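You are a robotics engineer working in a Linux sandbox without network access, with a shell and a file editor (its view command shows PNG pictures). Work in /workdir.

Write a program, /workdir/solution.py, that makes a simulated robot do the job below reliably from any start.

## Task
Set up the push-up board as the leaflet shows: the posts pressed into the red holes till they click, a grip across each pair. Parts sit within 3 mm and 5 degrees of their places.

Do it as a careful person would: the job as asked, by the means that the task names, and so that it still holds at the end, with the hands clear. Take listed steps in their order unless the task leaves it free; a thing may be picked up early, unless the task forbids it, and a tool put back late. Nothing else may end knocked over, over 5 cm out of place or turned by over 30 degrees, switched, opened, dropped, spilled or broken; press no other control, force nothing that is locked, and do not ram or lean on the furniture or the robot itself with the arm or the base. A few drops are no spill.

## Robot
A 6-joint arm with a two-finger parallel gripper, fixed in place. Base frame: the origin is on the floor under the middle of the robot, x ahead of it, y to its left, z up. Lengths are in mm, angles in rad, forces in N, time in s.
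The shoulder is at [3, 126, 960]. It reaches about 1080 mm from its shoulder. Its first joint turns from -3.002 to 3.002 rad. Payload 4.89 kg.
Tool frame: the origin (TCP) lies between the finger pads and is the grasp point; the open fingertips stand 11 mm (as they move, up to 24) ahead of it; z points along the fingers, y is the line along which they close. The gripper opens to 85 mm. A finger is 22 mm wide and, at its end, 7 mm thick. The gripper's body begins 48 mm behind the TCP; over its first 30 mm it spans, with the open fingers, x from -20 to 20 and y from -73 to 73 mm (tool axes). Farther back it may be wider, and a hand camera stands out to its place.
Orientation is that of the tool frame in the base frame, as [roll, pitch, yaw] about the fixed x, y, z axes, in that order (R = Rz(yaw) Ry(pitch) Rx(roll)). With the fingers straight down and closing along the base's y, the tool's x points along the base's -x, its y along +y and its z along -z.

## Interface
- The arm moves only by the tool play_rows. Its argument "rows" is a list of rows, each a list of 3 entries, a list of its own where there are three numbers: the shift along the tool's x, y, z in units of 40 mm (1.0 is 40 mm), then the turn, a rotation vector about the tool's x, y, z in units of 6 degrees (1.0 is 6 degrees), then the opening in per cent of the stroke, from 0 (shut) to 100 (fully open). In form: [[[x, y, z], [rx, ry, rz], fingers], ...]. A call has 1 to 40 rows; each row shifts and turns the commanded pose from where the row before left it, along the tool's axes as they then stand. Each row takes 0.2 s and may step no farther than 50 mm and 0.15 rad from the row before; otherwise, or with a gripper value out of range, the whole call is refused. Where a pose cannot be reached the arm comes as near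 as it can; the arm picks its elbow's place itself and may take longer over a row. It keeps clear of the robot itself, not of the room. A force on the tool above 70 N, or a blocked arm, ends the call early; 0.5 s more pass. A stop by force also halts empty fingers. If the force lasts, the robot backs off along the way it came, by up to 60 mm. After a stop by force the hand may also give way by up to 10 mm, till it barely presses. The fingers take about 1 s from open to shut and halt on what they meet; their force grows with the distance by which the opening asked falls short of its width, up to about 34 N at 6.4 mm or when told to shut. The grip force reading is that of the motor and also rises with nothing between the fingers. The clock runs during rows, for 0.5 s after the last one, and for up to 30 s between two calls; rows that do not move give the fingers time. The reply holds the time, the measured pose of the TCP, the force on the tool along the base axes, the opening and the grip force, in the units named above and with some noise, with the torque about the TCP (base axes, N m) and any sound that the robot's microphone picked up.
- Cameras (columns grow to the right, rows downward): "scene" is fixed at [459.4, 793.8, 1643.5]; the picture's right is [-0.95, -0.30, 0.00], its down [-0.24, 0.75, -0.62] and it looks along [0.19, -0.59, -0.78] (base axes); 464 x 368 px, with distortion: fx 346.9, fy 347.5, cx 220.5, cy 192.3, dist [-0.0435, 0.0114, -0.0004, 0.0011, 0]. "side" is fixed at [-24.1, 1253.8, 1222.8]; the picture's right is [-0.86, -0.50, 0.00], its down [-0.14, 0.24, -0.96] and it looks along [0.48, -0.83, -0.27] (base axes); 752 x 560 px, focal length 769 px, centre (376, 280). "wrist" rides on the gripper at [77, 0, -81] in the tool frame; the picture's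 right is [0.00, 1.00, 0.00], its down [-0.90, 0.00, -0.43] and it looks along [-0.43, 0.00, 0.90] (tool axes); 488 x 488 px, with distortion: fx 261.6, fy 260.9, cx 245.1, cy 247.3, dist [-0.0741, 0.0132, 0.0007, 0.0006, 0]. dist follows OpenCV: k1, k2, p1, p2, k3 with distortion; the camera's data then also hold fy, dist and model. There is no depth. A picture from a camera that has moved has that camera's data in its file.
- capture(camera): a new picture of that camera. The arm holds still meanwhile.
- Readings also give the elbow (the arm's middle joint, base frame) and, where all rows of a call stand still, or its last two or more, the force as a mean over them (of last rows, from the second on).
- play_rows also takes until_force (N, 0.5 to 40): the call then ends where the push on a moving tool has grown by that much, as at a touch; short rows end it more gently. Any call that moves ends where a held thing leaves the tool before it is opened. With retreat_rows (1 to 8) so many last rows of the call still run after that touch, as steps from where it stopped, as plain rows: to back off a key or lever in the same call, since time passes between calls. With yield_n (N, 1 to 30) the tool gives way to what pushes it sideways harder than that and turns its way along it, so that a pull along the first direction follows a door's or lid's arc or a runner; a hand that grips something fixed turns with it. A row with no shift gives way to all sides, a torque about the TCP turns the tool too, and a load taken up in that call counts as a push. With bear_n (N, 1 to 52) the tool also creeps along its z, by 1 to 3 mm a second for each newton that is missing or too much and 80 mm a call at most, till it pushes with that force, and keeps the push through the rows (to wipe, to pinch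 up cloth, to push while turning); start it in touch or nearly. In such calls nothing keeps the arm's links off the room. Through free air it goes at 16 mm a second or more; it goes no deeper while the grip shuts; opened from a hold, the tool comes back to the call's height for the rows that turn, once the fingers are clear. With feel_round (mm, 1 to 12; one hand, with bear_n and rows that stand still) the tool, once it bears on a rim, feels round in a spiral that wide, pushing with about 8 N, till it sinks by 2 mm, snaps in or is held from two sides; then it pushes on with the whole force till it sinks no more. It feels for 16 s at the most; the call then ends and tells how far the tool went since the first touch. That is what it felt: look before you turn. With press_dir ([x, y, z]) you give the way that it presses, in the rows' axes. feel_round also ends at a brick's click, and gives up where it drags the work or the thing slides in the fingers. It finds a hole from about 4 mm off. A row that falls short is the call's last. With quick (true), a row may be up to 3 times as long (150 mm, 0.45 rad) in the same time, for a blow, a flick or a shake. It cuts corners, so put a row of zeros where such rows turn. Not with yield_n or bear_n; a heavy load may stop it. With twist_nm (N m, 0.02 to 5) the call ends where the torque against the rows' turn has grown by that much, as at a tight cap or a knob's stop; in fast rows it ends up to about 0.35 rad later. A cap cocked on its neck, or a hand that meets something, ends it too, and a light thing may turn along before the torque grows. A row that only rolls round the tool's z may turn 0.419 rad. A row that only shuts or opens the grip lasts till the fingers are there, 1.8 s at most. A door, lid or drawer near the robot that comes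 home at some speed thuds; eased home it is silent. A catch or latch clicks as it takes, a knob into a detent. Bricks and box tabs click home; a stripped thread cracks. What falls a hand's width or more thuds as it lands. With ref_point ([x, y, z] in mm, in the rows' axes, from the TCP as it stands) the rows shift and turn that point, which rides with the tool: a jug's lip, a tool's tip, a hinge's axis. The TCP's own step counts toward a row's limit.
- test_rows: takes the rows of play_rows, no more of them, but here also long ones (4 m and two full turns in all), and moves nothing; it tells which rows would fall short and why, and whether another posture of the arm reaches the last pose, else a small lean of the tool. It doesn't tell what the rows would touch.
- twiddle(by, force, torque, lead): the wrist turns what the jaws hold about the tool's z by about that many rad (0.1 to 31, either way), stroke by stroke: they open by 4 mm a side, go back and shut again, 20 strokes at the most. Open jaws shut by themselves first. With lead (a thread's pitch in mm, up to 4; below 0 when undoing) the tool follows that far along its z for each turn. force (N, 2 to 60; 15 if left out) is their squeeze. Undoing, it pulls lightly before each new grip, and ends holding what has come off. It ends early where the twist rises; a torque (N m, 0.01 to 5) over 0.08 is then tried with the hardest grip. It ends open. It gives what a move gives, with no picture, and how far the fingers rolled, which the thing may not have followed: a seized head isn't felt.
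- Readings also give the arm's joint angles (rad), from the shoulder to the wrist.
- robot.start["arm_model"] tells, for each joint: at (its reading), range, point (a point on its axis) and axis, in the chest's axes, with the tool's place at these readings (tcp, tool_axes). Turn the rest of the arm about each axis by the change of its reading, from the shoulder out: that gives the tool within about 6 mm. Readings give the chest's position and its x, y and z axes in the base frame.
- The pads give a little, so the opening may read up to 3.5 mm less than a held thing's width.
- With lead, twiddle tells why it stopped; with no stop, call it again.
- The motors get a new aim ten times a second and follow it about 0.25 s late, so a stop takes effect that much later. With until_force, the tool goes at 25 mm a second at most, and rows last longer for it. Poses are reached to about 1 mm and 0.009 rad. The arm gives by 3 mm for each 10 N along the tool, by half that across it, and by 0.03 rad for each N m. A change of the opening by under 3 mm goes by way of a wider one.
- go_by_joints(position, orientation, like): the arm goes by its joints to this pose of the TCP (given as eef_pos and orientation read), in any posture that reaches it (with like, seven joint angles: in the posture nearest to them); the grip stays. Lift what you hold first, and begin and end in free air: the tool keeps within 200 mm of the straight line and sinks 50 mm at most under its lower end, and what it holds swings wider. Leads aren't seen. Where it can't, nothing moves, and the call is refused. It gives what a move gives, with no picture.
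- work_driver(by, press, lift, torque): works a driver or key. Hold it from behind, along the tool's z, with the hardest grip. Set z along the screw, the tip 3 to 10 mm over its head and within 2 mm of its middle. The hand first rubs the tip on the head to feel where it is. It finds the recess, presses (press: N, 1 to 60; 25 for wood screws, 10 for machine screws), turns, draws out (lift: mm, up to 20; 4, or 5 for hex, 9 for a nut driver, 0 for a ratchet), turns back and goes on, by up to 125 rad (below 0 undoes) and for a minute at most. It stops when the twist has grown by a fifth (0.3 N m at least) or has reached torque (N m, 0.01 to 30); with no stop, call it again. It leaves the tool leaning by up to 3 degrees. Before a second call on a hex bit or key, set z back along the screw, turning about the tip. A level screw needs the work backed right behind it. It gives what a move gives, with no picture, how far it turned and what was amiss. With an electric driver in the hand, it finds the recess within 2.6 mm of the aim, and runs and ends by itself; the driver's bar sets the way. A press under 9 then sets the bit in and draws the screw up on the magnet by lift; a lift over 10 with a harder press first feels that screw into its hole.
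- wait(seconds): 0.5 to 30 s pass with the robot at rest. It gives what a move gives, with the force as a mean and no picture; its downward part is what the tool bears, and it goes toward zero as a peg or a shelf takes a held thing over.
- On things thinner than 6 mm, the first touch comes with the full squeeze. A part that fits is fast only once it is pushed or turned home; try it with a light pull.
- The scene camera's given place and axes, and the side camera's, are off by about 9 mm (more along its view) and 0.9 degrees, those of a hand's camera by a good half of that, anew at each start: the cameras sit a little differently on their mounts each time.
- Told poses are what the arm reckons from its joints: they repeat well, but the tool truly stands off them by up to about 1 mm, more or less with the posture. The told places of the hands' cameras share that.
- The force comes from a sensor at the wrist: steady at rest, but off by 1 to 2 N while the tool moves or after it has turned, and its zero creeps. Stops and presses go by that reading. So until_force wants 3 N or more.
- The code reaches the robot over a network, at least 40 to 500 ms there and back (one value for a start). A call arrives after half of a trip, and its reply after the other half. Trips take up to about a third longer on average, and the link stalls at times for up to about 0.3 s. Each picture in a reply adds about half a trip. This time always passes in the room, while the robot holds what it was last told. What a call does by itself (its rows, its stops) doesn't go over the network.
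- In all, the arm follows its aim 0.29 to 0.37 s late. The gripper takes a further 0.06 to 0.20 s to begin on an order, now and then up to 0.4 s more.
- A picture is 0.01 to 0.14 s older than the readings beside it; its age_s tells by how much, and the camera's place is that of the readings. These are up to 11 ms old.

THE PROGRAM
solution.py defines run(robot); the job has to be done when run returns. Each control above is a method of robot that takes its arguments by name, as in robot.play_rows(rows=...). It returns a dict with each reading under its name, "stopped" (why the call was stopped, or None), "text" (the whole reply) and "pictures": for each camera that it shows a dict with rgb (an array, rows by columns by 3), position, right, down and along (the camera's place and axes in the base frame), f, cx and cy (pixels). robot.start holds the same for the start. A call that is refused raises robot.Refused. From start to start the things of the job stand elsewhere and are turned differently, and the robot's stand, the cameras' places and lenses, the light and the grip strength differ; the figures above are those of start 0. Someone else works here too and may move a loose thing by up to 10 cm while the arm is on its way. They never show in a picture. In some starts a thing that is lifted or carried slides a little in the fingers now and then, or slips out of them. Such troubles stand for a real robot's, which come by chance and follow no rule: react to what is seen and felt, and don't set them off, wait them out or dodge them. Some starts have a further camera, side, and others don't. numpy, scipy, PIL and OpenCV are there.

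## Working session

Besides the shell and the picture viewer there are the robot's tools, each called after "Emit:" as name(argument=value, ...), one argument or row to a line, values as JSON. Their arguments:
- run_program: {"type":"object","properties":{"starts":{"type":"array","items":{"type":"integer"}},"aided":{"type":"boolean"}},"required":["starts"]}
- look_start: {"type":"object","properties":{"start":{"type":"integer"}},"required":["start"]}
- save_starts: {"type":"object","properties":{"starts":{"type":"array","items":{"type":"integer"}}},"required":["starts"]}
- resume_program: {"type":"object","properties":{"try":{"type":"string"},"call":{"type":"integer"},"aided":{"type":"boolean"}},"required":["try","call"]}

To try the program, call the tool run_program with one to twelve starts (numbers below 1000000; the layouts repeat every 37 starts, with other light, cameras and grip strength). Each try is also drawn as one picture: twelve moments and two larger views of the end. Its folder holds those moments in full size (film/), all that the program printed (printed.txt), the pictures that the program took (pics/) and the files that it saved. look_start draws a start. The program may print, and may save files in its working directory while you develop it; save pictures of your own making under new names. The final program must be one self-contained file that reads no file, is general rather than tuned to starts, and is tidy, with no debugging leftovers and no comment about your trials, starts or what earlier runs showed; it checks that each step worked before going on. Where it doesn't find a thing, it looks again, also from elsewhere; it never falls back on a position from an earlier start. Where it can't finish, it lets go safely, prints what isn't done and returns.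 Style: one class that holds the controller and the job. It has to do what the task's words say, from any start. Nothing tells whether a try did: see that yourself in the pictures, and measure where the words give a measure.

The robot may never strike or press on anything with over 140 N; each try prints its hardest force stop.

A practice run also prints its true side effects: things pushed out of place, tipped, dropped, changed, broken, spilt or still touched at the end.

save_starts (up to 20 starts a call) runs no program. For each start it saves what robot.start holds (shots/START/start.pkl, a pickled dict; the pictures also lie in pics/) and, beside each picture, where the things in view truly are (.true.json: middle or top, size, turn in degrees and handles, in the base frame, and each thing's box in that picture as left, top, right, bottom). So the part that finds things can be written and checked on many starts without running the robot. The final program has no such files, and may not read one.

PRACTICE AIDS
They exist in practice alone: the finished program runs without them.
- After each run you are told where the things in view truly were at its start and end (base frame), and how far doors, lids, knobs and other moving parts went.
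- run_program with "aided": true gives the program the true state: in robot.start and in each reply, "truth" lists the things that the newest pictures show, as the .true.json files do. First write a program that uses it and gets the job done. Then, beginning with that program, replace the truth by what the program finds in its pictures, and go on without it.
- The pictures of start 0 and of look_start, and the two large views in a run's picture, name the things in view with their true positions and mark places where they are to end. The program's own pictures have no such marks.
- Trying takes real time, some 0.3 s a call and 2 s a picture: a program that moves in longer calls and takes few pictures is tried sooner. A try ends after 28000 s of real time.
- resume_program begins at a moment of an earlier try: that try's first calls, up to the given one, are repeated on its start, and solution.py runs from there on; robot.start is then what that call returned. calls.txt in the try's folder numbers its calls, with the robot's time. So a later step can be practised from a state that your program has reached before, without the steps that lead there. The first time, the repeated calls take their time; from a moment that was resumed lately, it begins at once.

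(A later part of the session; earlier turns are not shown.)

```bash
cd /workdir && cat src/c_vision.py
```

```text
# ---------------------------------------------------------------- pictures

def make_view(picture):
    """A picture with its camera, its sharp-edge gradients and a mask of what may be used."""
    rgb = np.ascontiguousarray(picture['rgb'][..., :3])
    axes = np.array([picture['right'], picture['down'], picture['along']], float).T
    told = pose(picture['position'], Rotation.from_matrix(axes).as_matrix())
    tone = np.log(rgb.astype(np.float32) + 40)
    band = cv2.GaussianBlur(tone, (0, 0), 0.8) - 0.85 * cv2.GaussianBlur(tone, (0, 0), 2.4)
    slope = [cv2.Sobel(band, cv2.CV_32F, *order, scale=0.125) for order in ((1, 0), (0, 1))]
    noise = max(np.percentile(np.linalg.norm(np.dstack(slope), axis=2), 30), 0.002)
    return SimpleNamespace(
        rgb=rgb, told=told, pose=told, colours=None,
        slope=[s / np.float32(noise) for s in slope],
        focal=np.array([picture['f'], picture.get('fy', picture['f'])], float),
        centre=np.array([picture['cx'], picture['cy']], float),
        dist=np.asarray(picture.get('dist', np.zeros(5)), float),
        free=np.pad(np.ones(np.subtract(rgb.shape[:2], 8), np.uint8), 4))


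def pixels(view, points):
    """Where points given in the camera's frame show; those far out of view land outside."""
    flat = points[..., :2] / np.maximum(points[..., 2:], 1e-3)
    x, y = flat[..., 0], flat[..., 1]
    r2 = np.minimum(x * x + y * y, 3.0)
    k1, k2, p1, p2, k3 = view.dist
    skew = np.stack([2 * p1 * x * y + p2 * (r2 + 2 * x * x),
                     2 * p2 * x * y + p1 * (r2 + 2 * y * y)], -1) * (r2 < 3)[..., None]
    bent = flat * (1 + r2 * (k1 + r2 * (k2 + r2 * k3)))[..., None] + skew
    return np.clip(view.centre + view.focal * bent, -3000, 3000)


def project(view, points):
    return pixels(view, apply(inverse(view.pose), points))


def on_level(view, spots, height):
    """Where the rays through these pixels meet a level plane."""
    lens = np.array([[view.focal[0], 0, view.centre[0]], [0, view.focal[1], view.centre[1]], Z])
    flat = cv2.undistortPoints(np.asarray(spots, float).reshape(-1, 1, 2), lens, view.dist)[:, 0]
    rays = np.c_[flat, np.ones(len(flat))] @ view.pose[:3, :3].T
    eye = view.pose[:3, 3]
    return eye + rays * ((height - eye[2]) / np.minimum(rays[:, 2:], -1e-3))


def sample(image, spots, method=cv2.INTER_LINEAR):
    spots = np.asarray(spots, np.float32)
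    if spots.ndim == 2:
        return sample(image, spots[None], method)[0]
    return cv2.remap(image, spots[..., 0], spots[..., 1], method)


def cover(view, mask, points):
    """Clears the mask where the hull of these points shows."""
    points = apply(inverse(view.pose), points)
    points = ((points[:, None] * [[[[0.75]]], [[[1.0]]], [[[0.5]]]]
               + points * [[[[0.25]]], [[[0.0]]], [[[0.5]]]]).reshape(-1, 3))
    points = points[points[:, 2] > 5]
    if len(points) > 2:
        cv2.fillConvexPoly(mask, cv2.convexHull(np.rint(pixels(view, points)).astype(np.int32)), 0)


def hide_gripper(view, hand, opening):
    gap, tip = opening / 2, fingertip(opening)
    parts = [box_corners((-11.5, gap - 0.3, tip - 39), (11, gap + 8, tip)),
             np.r_[box_corners((-9, gap + 5, tip - 8), (9, gap + 11, tip - 8)),
                   box_corners((-15, gap, tip - 55), (15, gap + 27, tip - 38))],
             np.r_[box_corners((-20, gap - 1, tip - 54), (20, gap + 30, tip - 40)),
                   box_corners((-20, 8, -75), (20, 75, -75))],
             box_corners((-20, 0, -80), (26, 36, -57))]
    for part, side in product(parts, (1, -1)):
        cover(view, view.free, apply(hand, part * [1, side, 1]))


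def balanced(view):
    """The picture with the colour cast taken out, going by its bright, pale parts."""
    rgb = cv2.GaussianBlur(view.rgb, (0, 0), 0.7).astype(np.float32) + 1
    values = rgb[view.free > 0][::7]
    values = values[values.min(1) > np.percentile(values.min(1), 80)]
    spread = np.ptp(values, axis=1) / values.max(1)
    white = np.median(values[spread <= np.median(spread)], axis=0)
    return rgb * np.clip(white.mean() / white, 0.8, 1.25) / white.mean()


def colour_mask(view, colour):
    if view.colours is None:
        hue, saturation, value = cv2.split(cv2.cvtColor(balanced(view), cv2.COLOR_RGB2HSV))
        vivid = (saturation > 0.33) & (value > 0.25)
        view.colours = {'red': vivid & ((hue < 16) | (hue > 340)),
                        'wood': vivid & (hue > 20) & (hue < 45) & (value > 0.45),
                        'yellow': vivid & (hue > 35) & (hue < 75) & (value > 0.55),
                        'blue': vivid & (hue > 185) & (hue < 240),
                        'grey': saturation < 0.36,
                        'table': saturation < 0.22}
    return view.colours[colour] * view.free


def colour_share(views, colour, points):
    """For each point, the share of the views showing it in which it has the colour."""
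    hits, looks = np.zeros((2,) + points.shape[:-1])
    for view in views:
        spots = project(view, points)
        hits += sample(colour_mask(view, colour), spots, cv2.INTER_NEAREST)
        looks += sample(view.free, spots, cv2.INTER_NEAREST)
    return np.ma.masked_where(looks == 0, hits / np.maximum(looks, 1))


# ---------------------------------------------------------------- edge models
# Each takes the eye in the thing's frame and gives the visible edge points and their tangents.

def circle(centre, radius, angles):
    out = np.c_[np.cos(angles), np.sin(angles), np.zeros(len(angles))]
    return centre + radius * out, np.c_[-out[:, 1], out[:, 0], out[:, 2]]


def segment(start, end, spacing):
    start, end = np.asarray(start, float), np.asarray(end, float)
    count = max(int(np.linalg.norm(end - start) / spacing), 1)
    shares = (np.arange(count)[:, None] + 0.5) / count
    return start + shares * (end - start), np.tile(unit(end - start), (count, 1))


def gather(edges, eye=None, inside=None):
    """Joins edges, leaving out the points that the thing itself hides."""
    points, tangents = (np.concatenate(part) for part in zip(*edges))
    if inside is None:
        return points, tangents
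    steps = np.array([2.5, 5, 8, 12, 17, 23, 31, 42, 56, 75])[:, None, None]
    seen = ~inside(points + steps * unit(eye - points)).any(0)
    return points[seen], tangents[seen]


def inside_post(points):
    radius = np.interp(points[..., 2], *POST_PROFILE.T, left=0, right=0)
    return np.hypot(points[..., 0], points[..., 1]) < radius - 0.4


def post_edges(eye):
    toward, distance = heading(eye), np.hypot(eye[0], eye[1])
    edges = []
    for index, count in ((0, 12), (3, 24), (6, 32), (9, 12)):
        height, radius = POST_PROFILE[index]
        edges.append(circle(height * Z, radius, np.arange(count) * 2 * np.pi / count))
    if eye[2] - POST_LENGTH > 1.2 * distance:
        height, radius = POST_PROFILE[8]
        edges.append(circle(height * Z, radius, toward + np.pi + np.linspace(-1.3, 1.3, 7)))
    for index, side in product((1, 3, 5, 7), (1, -1)):
        (low, radius), (high, _) = POST_PROFILE[index:index + 2]
        if distance > 1.3 * radius:
            angle = toward + side * np.arccos(radius / distance)
            out = radius * np.array([np.cos(angle), np.sin(angle), 0])
            slant = distance / np.hypot(distance, eye[2] - low)
            edges.append(segment(out + low * Z, out + high * Z, 3.2 / max(slant, 0.2)))
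    return gather(edges, eye, inside_post)


def inside_grip(points):
    folded = np.concatenate([np.abs(points[..., :1]), points[..., 1:]], -1)
    return np.any([box_distance(folded - box[:3], box[3:6] - box[6]) < box[6] - 0.3
                   for box in GRIP_BOXES], axis=0)


def grip_edges(eye):
    boxes = np.r_[GRIP_BOXES, GRIP_BOXES[:2] * [-1, 1, 1, 1, 1, 1, 1]]
    edges = []
    for along, first, second in product(range(3), (1, -1), (1, -1)):
        line, one, other = np.roll(np.eye(3), -along, axis=0) * [[1], [first], [second]]
        halves = boxes[:, 3:6] - boxes[:, 6:]
        centres = boxes[:, :3] + (one + other) * halves
        outs = unit(np.cross(line, centres - eye))
        centres += boxes[:, 6:] * outs * np.sign(outs @ one)[:, None]
        for index in np.flatnonzero((outs @ one) * (outs @ other) > 0):
            reach = line * halves[index]
            edges.append(segment(centres[index] - reach, centres[index] + reach, 3.5))
    return gather(edges, eye, inside_grip)


def board_edges(eye):
    angles = np.linspace(0.55, 2 * np.pi - 0.55, 30)
    return gather([circle(ring, RING_RADIUS, heading(RINGS[index ^ 1] - ring) + angles)
                   for index, ring in enumerate(RINGS)])


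def leaflet_sheet():
    """The printed sheet's frame within the leaflet's: x to the left, y up the slope."""
    slope = np.sin(LEAFLET_LEAN) * X + np.cos(LEAFLET_LEAN) * Z
    return pose(rotation=np.c_[Y, slope, np.cross(Y, slope)])


def leaflet_edges(eye):
    side, top = LEAFLET_WIDTH / 2, LEAFLET_LENGTH
    lines = [(-side, 0, side, 0), (-side, top, side, top), (-side, 0, -side, top),
             (side, 0, side, top), (-202, 143, 202, 143), (-202, 276, 202, 276),
             (101, 8, 101, 276), (0, 143, 0, 276), (-101, 143, -101, 276), (-51, 8, -51, 143),
             (-57, 44, -196, 44), (-57, 91, -196, 91), (-57, 44, -57, 91), (-196, 44, -196, 91)]
    sheet = leaflet_sheet()
    return gather([segment(*apply(sheet, [(a, b, 0), (c, d, 0)]), 16) for a, b, c, d in lines])


def leaflet_hull(leaflet):
    side = LEAFLET_WIDTH / 2
    corners = np.r_[apply(leaflet_sheet(), [(side, LEAFLET_LENGTH, 0), (-side, LEAFLET_LENGTH, 0)]),
                    box_corners((0, -side, 0), (LEAFLET_DEPTH, side, 0))[::2]]
    return apply(leaflet, corners)


# ---------------------------------------------------------------- matching

def match_edges(view, seen_as, edges, reach):
    """Seeks the model's edges across their length, up to `reach` pixels off.

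    seen_as is the thing's pose in the camera's frame. Gives the model's points, the edges'
    normals, the pixels found, how far off they lie and how sure each find is (0 to 1).
    """
    points, tangents = edges(inverse(seen_as)[:3, 3])
    spots = pixels(view, apply(seen_as, points))
    usable = sample(view.free, spots, cv2.INTER_NEAREST) > 0
    if usable.sum() < 4:
        return None
    points, tangents, spots = points[usable], tangents[usable], spots[usable]
    along = unit(pixels(view, apply(seen_as, points + 0.2 * tangents)) - spots)
    normals = along[:, ::-1] * [1, -1]
    offsets = np.arange(-reach - 0.5, reach + 0.51, 0.5)
    lines = spots[:, None] + offsets[:, None] * normals[:, None]
    dx, dy = (sum(sample(slope, lines + shift * along[:, None], cv2.INTER_CUBIC)
                  for shift in (-1.2, 0, 1.2)) / 3 for slope in view.slope)
    across, lengthwise = (np.linalg.norm(dx * way[:, :1, None] + dy * way[:, 1:, None], axis=2)
                          for way in (normals, along))
    before, here, after = across[:, :-2], across[:, 1:-1], across[:, 2:]
    strength = np.maximum(here - 1.5 * lengthwise[:, 1:-1], 0)
    sure = (here >= before) * (here >= after) * strength ** 2 / (strength ** 2 + 2.0)
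    sure *= here > 0.35 * maximum_filter(across, (1, 11))[:, 1:-1]
    merit = sure * (strength + 1) ** 0.2 * np.exp(-0.5 * (offsets[1:-1] / reach) ** 2)
    best = (np.arange(len(points)), merit.argmax(1))
    bend = np.minimum(before[best] - 2 * here[best] + after[best], -1e-6)
    off = offsets[1:-1][best[1]] + np.clip(0.25 * (before[best] - after[best]) / bend, -0.3, 0.3)
    return SimpleNamespace(points=points, normals=normals, off=off, sure=sure[best],
                           found=spots + off[:, None] * normals)


def fit_edges(views, edges, seen_as, spread, reaches, values=None):
    """Fits parameters, expected within `spread` of zero, to the edges in the views."""
    spread = np.asarray(spread, float)
    values = np.zeros(len(spread)) if values is None else values
    for reach in reaches:
        normal, pull = np.eye(len(spread)), -values / spread
        for view in views:
            match = match_edges(view, seen_as(values, view), edges, reach)
            if match is None:
                continue
            trials = values + np.r_[np.zeros((1, len(spread))), np.diag(spread * 1e-3)]
            misses = np.array([((pixels(view, apply(seen_as(trial, view), match.points))
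                                 - match.found) * match.normals).sum(1) for trial in trials])
            slopes = (misses[1:] - misses[0]) / 1e-3
            weights = match.sure / (1 + (misses[0] / (0.35 * reach)) ** 2) ** 2
            normal += (slopes * weights) @ slopes.T
            pull -= (slopes * weights) @ misses[0]
        values = values + spread * np.linalg.solve(normal, pull)
    return values


def support(views, edges, frame):
    """The share of the model's visible edges that the views bear out, and their number."""
    matches = [match_edges(view, inverse(view.pose) @ frame, edges, 2.0) for view in views]
    merits = [m.sure * np.exp(-0.5 * (m.off / 0.8) ** 2) for m in matches if m is not None]
    merits = np.concatenate(merits + [np.zeros(0)])
    return merits.sum() / (len(merits) + 8), len(merits)


def fit_pose(views, edges, frame, spread, about=None, reaches=(5, 4, 3, 2, 2, 1.5)):
    """Refines a pose; spread is that of its shift and turn along the axes of `about`."""
    about = pose(frame[:3, 3]) if about is None else about
    local, spread = inverse(about) @ frame, np.asarray(spread, float)
    free = np.eye(6)[spread > 0]

    def moved(values):
        change = values @ free
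        return about @ pose(change[:3], change[3:]) @ local

    return moved(fit_edges(views, edges, lambda values, view: inverse(view.pose) @ moved(values),
                           spread[spread > 0], reaches))


def level_grid(area, height, step):
    xs, ys = np.arange(area[0], area[1], step), np.arange(area[2], area[3], step)
    return np.dstack([*np.meshgrid(xs, ys, indexing='ij'), np.full((len(xs), len(ys)), height)])


def edge_field(view, mask, area, height, step, blur):
    """Edge directions (as doubled angles) and the mask, both laid onto a level plane."""
    tensor = ((view.slope[0] + 1j * view.slope[1]) ** 2).sum(2)
    energy = cv2.GaussianBlur(np.abs(tensor).astype(np.float32), (0, 0), 1.3)
    field = tensor / (np.maximum(np.abs(tensor), 1.3 * energy) + 3.0) * mask
    field = cv2.GaussianBlur(np.dstack([field.real, field.imag]).astype(np.float32), (0, 0), blur)
    spots = project(view, level_grid(area, height, step))
    field = sample(field, spots) @ [1, 1j]
    way = np.sqrt(field)
    way = sum(factor * (way.real * change[..., 0] + way.imag * change[..., 1])
              for factor, change in zip((1, 1j), np.gradient(spots, axis=(0, 1))))
    field = np.abs(field) * np.exp(2j * np.angle(way))
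    return field.astype(np.complex64), sample(mask, spots, cv2.INTER_NEAREST)


def scan(views, masks, edges, stances, area, level, count, step=4.0, blur=1.0):
    """The best places in the area for a thing in any of the stances, as (score, pose)."""
    grain, border, cell = 1.5, 450.0, 25
    wide = np.add(area, [-border, border, -border, border])
    fields = [edge_field(view, mask, wide, level, grain, blur) for view, mask in zip(views, masks)]
    places = level_grid(area, 0.0, step)
    scores = np.zeros((len(stances),) + places.shape[:2])
    for i, j in product(*(range(0, size, cell) for size in places.shape[:2])):
        patch = places[i:i + cell, j:j + cell]
        middle = patch.mean((0, 1))
        shifts = patch[:, 0, 0] - middle[0], patch[0, :, 1] - middle[1]
        probes = patch[::4, ::4].reshape(-1, 3) + level * Z
        showing = [(view, field) for view, mask, field in zip(views, masks, fields)
                   if sample(mask, project(view, probes), cv2.INTER_NEAREST).any()]
        for index, stance in enumerate(stances):
            frame = pose(middle) @ stance
            total, number = np.zeros((2,) + patch.shape[:2])
            for view, (field, usable) in showing:
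                eye = view.pose[:3, 3]
                points, tangents = edges(apply(inverse(frame), eye))
                rays, tangents = apply(frame, points) - eye, tangents @ frame[:3, :3].T
                scale = (level - eye[2]) / np.minimum(rays[:, 2], -1)
                ways = (tangents - rays * tangents[:, 2:] / np.minimum(rays[:, 2:], -1)) @ [1, 1j, 0]
                rows, columns = (np.clip(np.rint(
                    (eye[k] + scale[:, None] * (rays[:, k:k + 1] + shifts[k]) - wide[2 * k]) / grain
                ), 0, field.shape[k] - 1).astype(np.int32) for k in (0, 1))
                flat = (rows[:, :, None] * field.shape[1] + columns[:, None]).reshape(len(rays), -1)
                wanted = -np.exp(-2j * np.angle(ways)).astype(np.complex64)
                total += (wanted @ field.take(flat)).real.reshape(total.shape)
                number += usable.take(flat).sum(0).reshape(total.shape)
            scores[index, i:i + cell, j:j + cell] = total / (number + 60)
    best = scores.max(0)
    peaks = np.argwhere(best == maximum_filter(best, 5))
    peaks = peaks[np.argsort(-best[tuple(peaks.T)])[:count]]
    return [(best[i, j], pose(places[i, j]) @ stances[scores[:, i, j].argmax()]) for i, j in peaks]


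def spot_board(view, height):
    """The board's rough pose from the holes in its coloured rings, and how many agree."""
    holes = []
    for colour in sorted(set(RING_COLOURS)):
        contours, nesting = cv2.findContours(colour_mask(view, colour), cv2.RETR_CCOMP,
                                             cv2.CHAIN_APPROX_NONE)
        for contour, links in zip(contours, nesting[0] if contours else []):
            if links[3] >= 0 and len(contour) >= 6:
                shape = cv2.moments(on_level(view, contour, height)[:, :2].astype(np.float32))
                if 0.35 < shape['m00'] / (np.pi * HOLE_RADIUS ** 2) < 2.2:
                    holes.append((colour, complex(shape['m10'], shape['m01']) / shape['m00']))
    model = RINGS @ [1, 1j, 0]
    pairs = np.array([(ring, spot) for ring, name in zip(model, RING_COLOURS)
                      for colour, spot in holes if colour == name]).reshape(-1, 2)
    best = np.zeros(len(pairs), bool)
    for (ring, spot), (ring2, spot2) in product(pairs, pairs):
        if abs(ring2 - ring) > 100 and abs(abs((spot2 - spot) / (ring2 - ring)) - 1) < 0.12:
            factor = (spot2 - spot) / (ring2 - ring)
            agree = np.abs(spot + factor * (pairs[:, 0] - ring) - pairs[:, 1]) < 9
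            best = agree if agree.sum() > best.sum() else best
    if best.sum() < 5:
        return None, 0
    rings, spots = pairs[best].T
    angle = np.angle(np.vdot(rings - rings.mean(), spots - spots.mean()))
    middle = spots.mean() - np.exp(1j * angle) * rings.mean()
    return pose((middle.real, middle.imag, height), angle * Z), best.sum()


def calibrate(views, board):
    """The hand camera's true place on its mount and the board's pose, from several views."""
    def seen_as(values, view):
        return (inverse(view.told @ pose(values[:3], values[3:6]))
                @ board @ pose(values[6:9], values[9] * Z))

    sightings = []
    for view in views:
        rough = spot_board(view, board[2, 3])[0]
        if rough is not None:
            spots = project(view, apply(fit_pose([view], board_edges, rough, [6] * 3 + [0.02] * 3), RINGS))
            shown = sample(view.free, spots, cv2.INTER_NEAREST) > 0
            sightings.append((view, RINGS[shown], spots[shown]))
    spread = np.array([3, 3, 6, 0.01, 0.01, 0.01, 30, 30, 10, 0.05])
    values = least_squares(lambda values: np.concatenate(
        [values / spread] + [(pixels(view, apply(seen_as(values, view), rings)) - spots).ravel()
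                             for view, rings, spots in sightings]),
        np.zeros(len(spread)), loss='soft_l1', x_scale=spread).x
    values = fit_edges(views, board_edges, seen_as, spread, (3, 2, 2, 1.5), values)
    return pose(values[:3], values[3:6]), board @ pose(values[6:9], values[9] * Z)


def spot_grips(view, height):
    """Rough poses of grips, from red patches of the size of a grip's bar."""
    red = cv2.morphologyEx(colour_mask(view, 'red'), cv2.MORPH_OPEN, np.ones((3, 3)))
    found = []
    for contour in cv2.findContours(red, cv2.RETR_EXTERNAL, cv2.CHAIN_APPROX_NONE)[0]:
        outline = on_level(view, contour, height)[:, :2].astype(np.float32)
        shape = cv2.moments(outline)
        if 1100 < shape['m00'] < 4500 and shape['m00'] > 0.8 * cv2.contourArea(cv2.convexHull(outline)):
            angle = 0.5 * np.arctan2(2 * shape['mu11'], shape['mu20'] - shape['mu02'])
            found.append(pose((shape['m10'] / shape['m00'], shape['m01'] / shape['m00'], height), angle * Z))
    return found


def table_edges(views, board):
    """The table top's front edge and its two ends, as (x, low y, high y)."""
    middle, step = board[:3, 3], 5.0
    area = np.add(middle[[0, 0, 1, 1]], [-500, 100, -900, 700])
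    grid = level_grid(area, middle[2] - BOARD_SIZE[2], step)
    top = colour_share(views, 'table', grid)
    near = np.abs(grid - middle) < [150, 400, 0]
    edges = []
    for axis, line in ((0, grid[:, 0, 0]), (1, grid[0, :, 1])):
        shares = np.ma.masked_where(~near[..., 1 - axis], top).mean(1 - axis).filled(0)
        solid = binary_closing(shares > 0.5, np.ones(19)) | (np.abs(line - middle[axis]) < BOARD_SIZE[axis] / 2)
        runs = label(solid)[0]
        run = line[runs == runs[np.abs(line - middle[axis]).argmin()]]
        edges.append((run[0], run[-1]))
    return edges[0][0], edges[1][0], edges[1][1]


def spot_rack(views, area, height):
    """The wooden rack's pose and half size, or None."""
    grid = level_grid(area, height, 2.0)
    wood = (colour_share(views, 'wood', grid).filled(0) > 0.55).astype(np.uint8)
    wood = cv2.morphologyEx(cv2.morphologyEx(wood, cv2.MORPH_OPEN, np.ones((3, 3))),
                            cv2.MORPH_CLOSE, np.ones((15, 15)))
    contours = cv2.findContours(wood, cv2.RETR_EXTERNAL, cv2.CHAIN_APPROX_NONE)[0]
    for contour in sorted(contours, key=cv2.contourArea, reverse=True):
        outline = grid[contour[:, 0, 1], contour[:, 0, 0], :2].astype(np.float32)
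        middle, size, angle = cv2.minAreaRect(outline)
        if 30 < min(size) < 75 and max(size) > 120:
            return pose((*middle, height), np.radians(angle) * Z), np.array(size) / 2 + 1
    return None
```

```bash
cd /workdir && cat src/d_arm.py src/e_parts.py
```

```text
# ---------------------------------------------------------------- the arm's shape

def measure_arm(start, hand):
    """The links' sizes, from the joints' axes as they stand at the start."""
    model, chest = start['arm_model'], pose(start['chest position'], np.transpose(start['chest axes']))
    points, axes = apply(chest, model['point']), np.array(model['axis']) @ chest[:3, :3].T
    left = axes[1]
    arm = SimpleNamespace(
        base=np.r_[points[0, :2], points[1, 2]],
        upper=np.linalg.norm(np.cross(points[3] - points[1], left)),
        fore=np.linalg.norm(np.cross(points[4] - points[3], left)),
        fore_offset=(points[4] - points[0]) @ left, offset=(points[5] - points[0]) @ left,
        wrist=abs((points[6] - points[5]) @ axes[5]),
        hand=(apply(chest, model['tcp']) - points[5]) @ hand[:3, 2],
        roll_limit=min(np.abs(model['range'][6])) - 0.12, roll_zero=0.0)
    arm.roll_zero = model['at'][6] - wrist_roll(arm, hand[None])[0]
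    return arm


def wrist_axes(arm, positions, pointing):
    """The wrist's centre, the arm's left and the way from the second wrist joint to the centre."""
    centres = positions - arm.hand * pointing
    flat = (centres - arm.base) @ [1, 1j, 0]
    swing = np.angle(flat) - np.arcsin(np.minimum(arm.offset / np.abs(flat), 1))
    left = np.c_[-np.sin(swing), np.cos(swing), np.zeros(len(swing))]
    return centres, left, unit(np.cross(pointing, left))


def wrist_roll(arm, hands):
    """The last joint's angle for these poses of the hand."""
    ahead = wrist_axes(arm, hands[:, :3, 3], hands[:, :3, 2])[2]
    along_x, along_y = np.einsum('ni,nij->jn', ahead, hands[:, :3, :2])
    return (np.arctan2(-along_y, along_x) + arm.roll_zero + np.pi) % (2 * np.pi) - np.pi


def arm_balls(arm, hands):
    """Balls that cover the wrist and forearm, their radii, and the reach that is left."""
    centres, left, ahead = wrist_axes(arm, hands[:, :3, 3], hands[:, :3, 2])
    second = centres - arm.wrist * ahead
    first = second - (arm.offset - arm.fore_offset) * left
    shoulder = arm.base + arm.fore_offset * left
    span = np.linalg.norm(first - shoulder, axis=1, keepdims=True)
    way = (first - shoulder) / span
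    along = np.minimum((arm.upper ** 2 - arm.fore ** 2 + span ** 2) / (2 * span), arm.upper)
    elbow = shoulder + along * way + np.sqrt(arm.upper ** 2 - along ** 2) * np.cross(way, left)
    links = [(centres - 25 * hands[:, :3, 2], centres + 45 * hands[:, :3, 2], 3, 52),
             (second - 25 * ahead, centres, 4, 52), (first - 35 * left, second, 5, 52),
             (elbow, first, 9, 54), (elbow - 30 * left, elbow + 160 * left, 4, 75)]
    balls = np.concatenate([np.linspace(one, other, count, axis=1) for one, other, count, _ in links], 1)
    radii = np.concatenate([np.full(count, radius) for _, _, count, radius in links])
    return balls, radii, arm.upper + arm.fore - span[:, 0]


def gripper_balls(opening):
    """Balls (x, y, z, radius) that cover the gripper and its camera, in the tool frame."""
    gap, tip = opening / 2, fingertip(opening)
    finger = ([(x, gap + y, tip - 0.5, 0.5) for x in (-10.5, 10.5) for y in (0.5, 6.5)]
              + [(x, gap + 3.5, tip - back, 4) for x in (-7, 0, 7) for back in (4, 12, 22, 33)]
              + [(0, gap + 7, tip - 18, 8), (0, gap + 11, tip - 31, 11), (0, gap + 14, tip - 46, 15),
                 (0, gap + 13, tip - 64, 20), (0, gap / 2 + 32, -78, 22), (0, 45, -102, 22),
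                 (0, 14, -70, 22)])
    body = [(0, 0, -97, 42), (0, 0, -128, 45), (0, 0, -160, 45),
            (83, 0, -94, 31), (55, 0, -114, 18), (-38, 0, -112, 26)]
    return np.r_[finger, np.multiply(finger, [1, -1, 1, 1]), body]


def sweep(arm, start, end, step, straight=False):
    """Poses from after start to end, close enough together for one row each.

    Unless straight, the hand rolls the way round that keeps the last joint in its range.
    """
    ends = np.array([start, end])
    relative = rotation_vector(inverse(start) @ end)
    count = max(int(np.ceil(np.linalg.norm(end[:3, 3] - start[:3, 3]) / step)), 1)
    while True:
        shares = np.linspace(0, 1, count + 1)[:, None]
        hands = np.tile(np.eye(4), (count + 1, 1, 1))
        hands[:, :3, 3] = start[:3, 3] + shares * (end - start)[:3, 3]
        if straight:
            hands[:, :3, :3] = start[:3, :3] @ Rotation.from_rotvec(shares * relative).as_matrix()
        else:
            pointing = unit(start[:3, 2] + shares * (end - start)[:3, 2])
            roll = np.linspace(*wrist_roll(arm, ends), count + 1)[:, None] - arm.roll_zero
            ahead = wrist_axes(arm, hands[:, :3, 3], pointing)[2]
            across = np.cos(roll) * ahead + np.sin(roll) * np.cross(pointing, ahead)
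            hands[:, :3, :3] = np.stack([across, np.cross(pointing, across), pointing], -1)
        cosines = (np.einsum('nij,nij->n', hands[1:, :3, :3], hands[:-1, :3, :3]) - 1) / 2
        largest = np.arccos(np.clip(cosines.min(), -1, 1))
        if largest < 0.14:
            return hands[1:]
        count = max(count + 1, int(min(largest / 0.14, 8) * count))


# ---------------------------------------------------------------- the parts

def post_outline():
    angles = np.arange(12) * np.pi / 6
    return np.concatenate([circle(height * Z, radius, angles)[0] for height, radius in
                           ((0, 13.5), (21, 20.5), (SHOULDER, 17.5), (POST_LENGTH, 10))])


POST = SimpleNamespace(
    name='post', edges=post_edges, axis=Z, middle=POST_LENGTH / 2 * Z, hold=52 * Z,
    width=POST_WIDTH, outline=post_outline(), half=25 * Z, rounding=19.0,
    balls=np.array([(0, 0, 11, 13), (0, 0, 24, 19), (0, 0, 42, 18), (0, 0, 62, 18), (0, 0, 79, 10)]),
    spins=np.arange(24) * np.pi / 12, depth=PEG_LENGTH,
    colour='grey', patch=box_corners((-7, -7, 34), (7, 7, 66)))
GRIP = SimpleNamespace(
    name='grip', edges=grip_edges, axis=X, middle=np.zeros(3), hold=np.zeros(3),
    width=GRIP_WIDTH, outline=box_corners(-GRIP_HALF - 1, GRIP_HALF + 1), half=GRIP_HALF, rounding=0.0,
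    balls=np.array([(x, 0, 0, 21) for x in np.linspace(-60, 60, 7)]),
    spins=np.array([0, np.pi]), depth=POST_LENGTH - SHOULDER,
    colour='red', patch=box_corners((-15, -5, -5), (15, 5, 5)))


def leaflet_steps():
    """The leaflet's steps in order, each with its part's place in the board's frame."""
    steps = []
    for name, (far, near) in (('left', RINGS[0:2]), ('right', RINGS[6:8])):
        posts = [SimpleNamespace(name=f'{row} {name} post', kind=POST, seat=pose(ring - PEG_LENGTH * Z),
                                 needs=[], done=False, tries=0)
                 for row, ring in (('far', far), ('near', near))]
        top = (far + near) / 2 + (SHOULDER - PEG_LENGTH + GRIP_HALF[2]) * Z
        steps += posts + [SimpleNamespace(name=f'{name} grip', kind=GRIP, seat=pose(top),
                                          needs=posts, done=False, tries=0)]
    return steps


def middle_of(kind, frame):
    return apply(frame, kind.middle)


def stands(kind, frame):
    return abs(frame[2, :3] @ kind.axis) > 0.75


def lying_post(angle, support_height):
    """A post at rest on its flange and shoulder, its middle over the origin."""
    return (pose((support_height + 17.5) * Z, angle * Z) @ turn(Y, np.radians(93.4))
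            @ pose(-POST.middle))


def grasps(kind, frame):
    """Poses of the hand that hold the part, and how far each leans from the vertical."""
    axis, spot = frame[:3, :3] @ kind.axis, apply(frame, kind.hold)
    hands, leans = [], []
    if stands(kind, frame):
        top = pose(spot) @ pose(rotation=frame[:3, :3], position=8 * axis)
        for spin, lean in product(kind.spins, np.radians([0, 12, -12, 22, -22, 30, -30, 37, 44])):
            hands.append(top @ turn(Z, spin) @ turn(Y, -lean) @ DOWN)
            leans.append(abs(lean))
    else:
        across = unit(np.cross(Z, axis))
        bed = pose(spot, np.c_[axis, across, np.cross(axis, across)])
        for spin, lean in product((0, np.pi), np.radians(np.arange(-60, 61, 7.5))):
            back = fingertip(kind.width) + (11 * abs(np.sin(lean)) - 12) / np.cos(lean)
            hands.append(bed @ turn(Z, spin) @ turn(Y, -lean) @ DOWN @ pose(-back * Z))
            leans.append(abs(lean))
    return np.array(hands), np.array(leans)


def masked(view, outlines):
    """The view without what these sets of points hide."""
    copy = SimpleNamespace(**vars(view))
    copy.free = view.free.copy()
    for outline in outlines:
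        cover(copy, copy.free, outline)
    return copy


def likeness(views, kind, frame):
    """How well the views show this part at this pose: its edges' support, if its colour is right."""
    shares = colour_share(views, kind.colour, apply(frame, kind.patch))
    if shares.count() == 0 or shares.mean() < 0.7:
        return 0.0
    return support(views, kind.edges, frame)[0]


def refit(views, kind, frame, free=False):
    """Refines a part's pose; unless free, it stays at about its height and slope."""
    about = pose(middle_of(kind, frame))
    tilt = 0.2 if free else 0.01
    spread = [5, 5, 6 if free else 1.5, tilt, tilt, 0.0 if kind is POST and stands(kind, frame) else 0.15]
    return fit_pose(views, kind.edges, frame, spread, about, reaches=(7, 5, 4, 3, 2, 2, 1.5))
```

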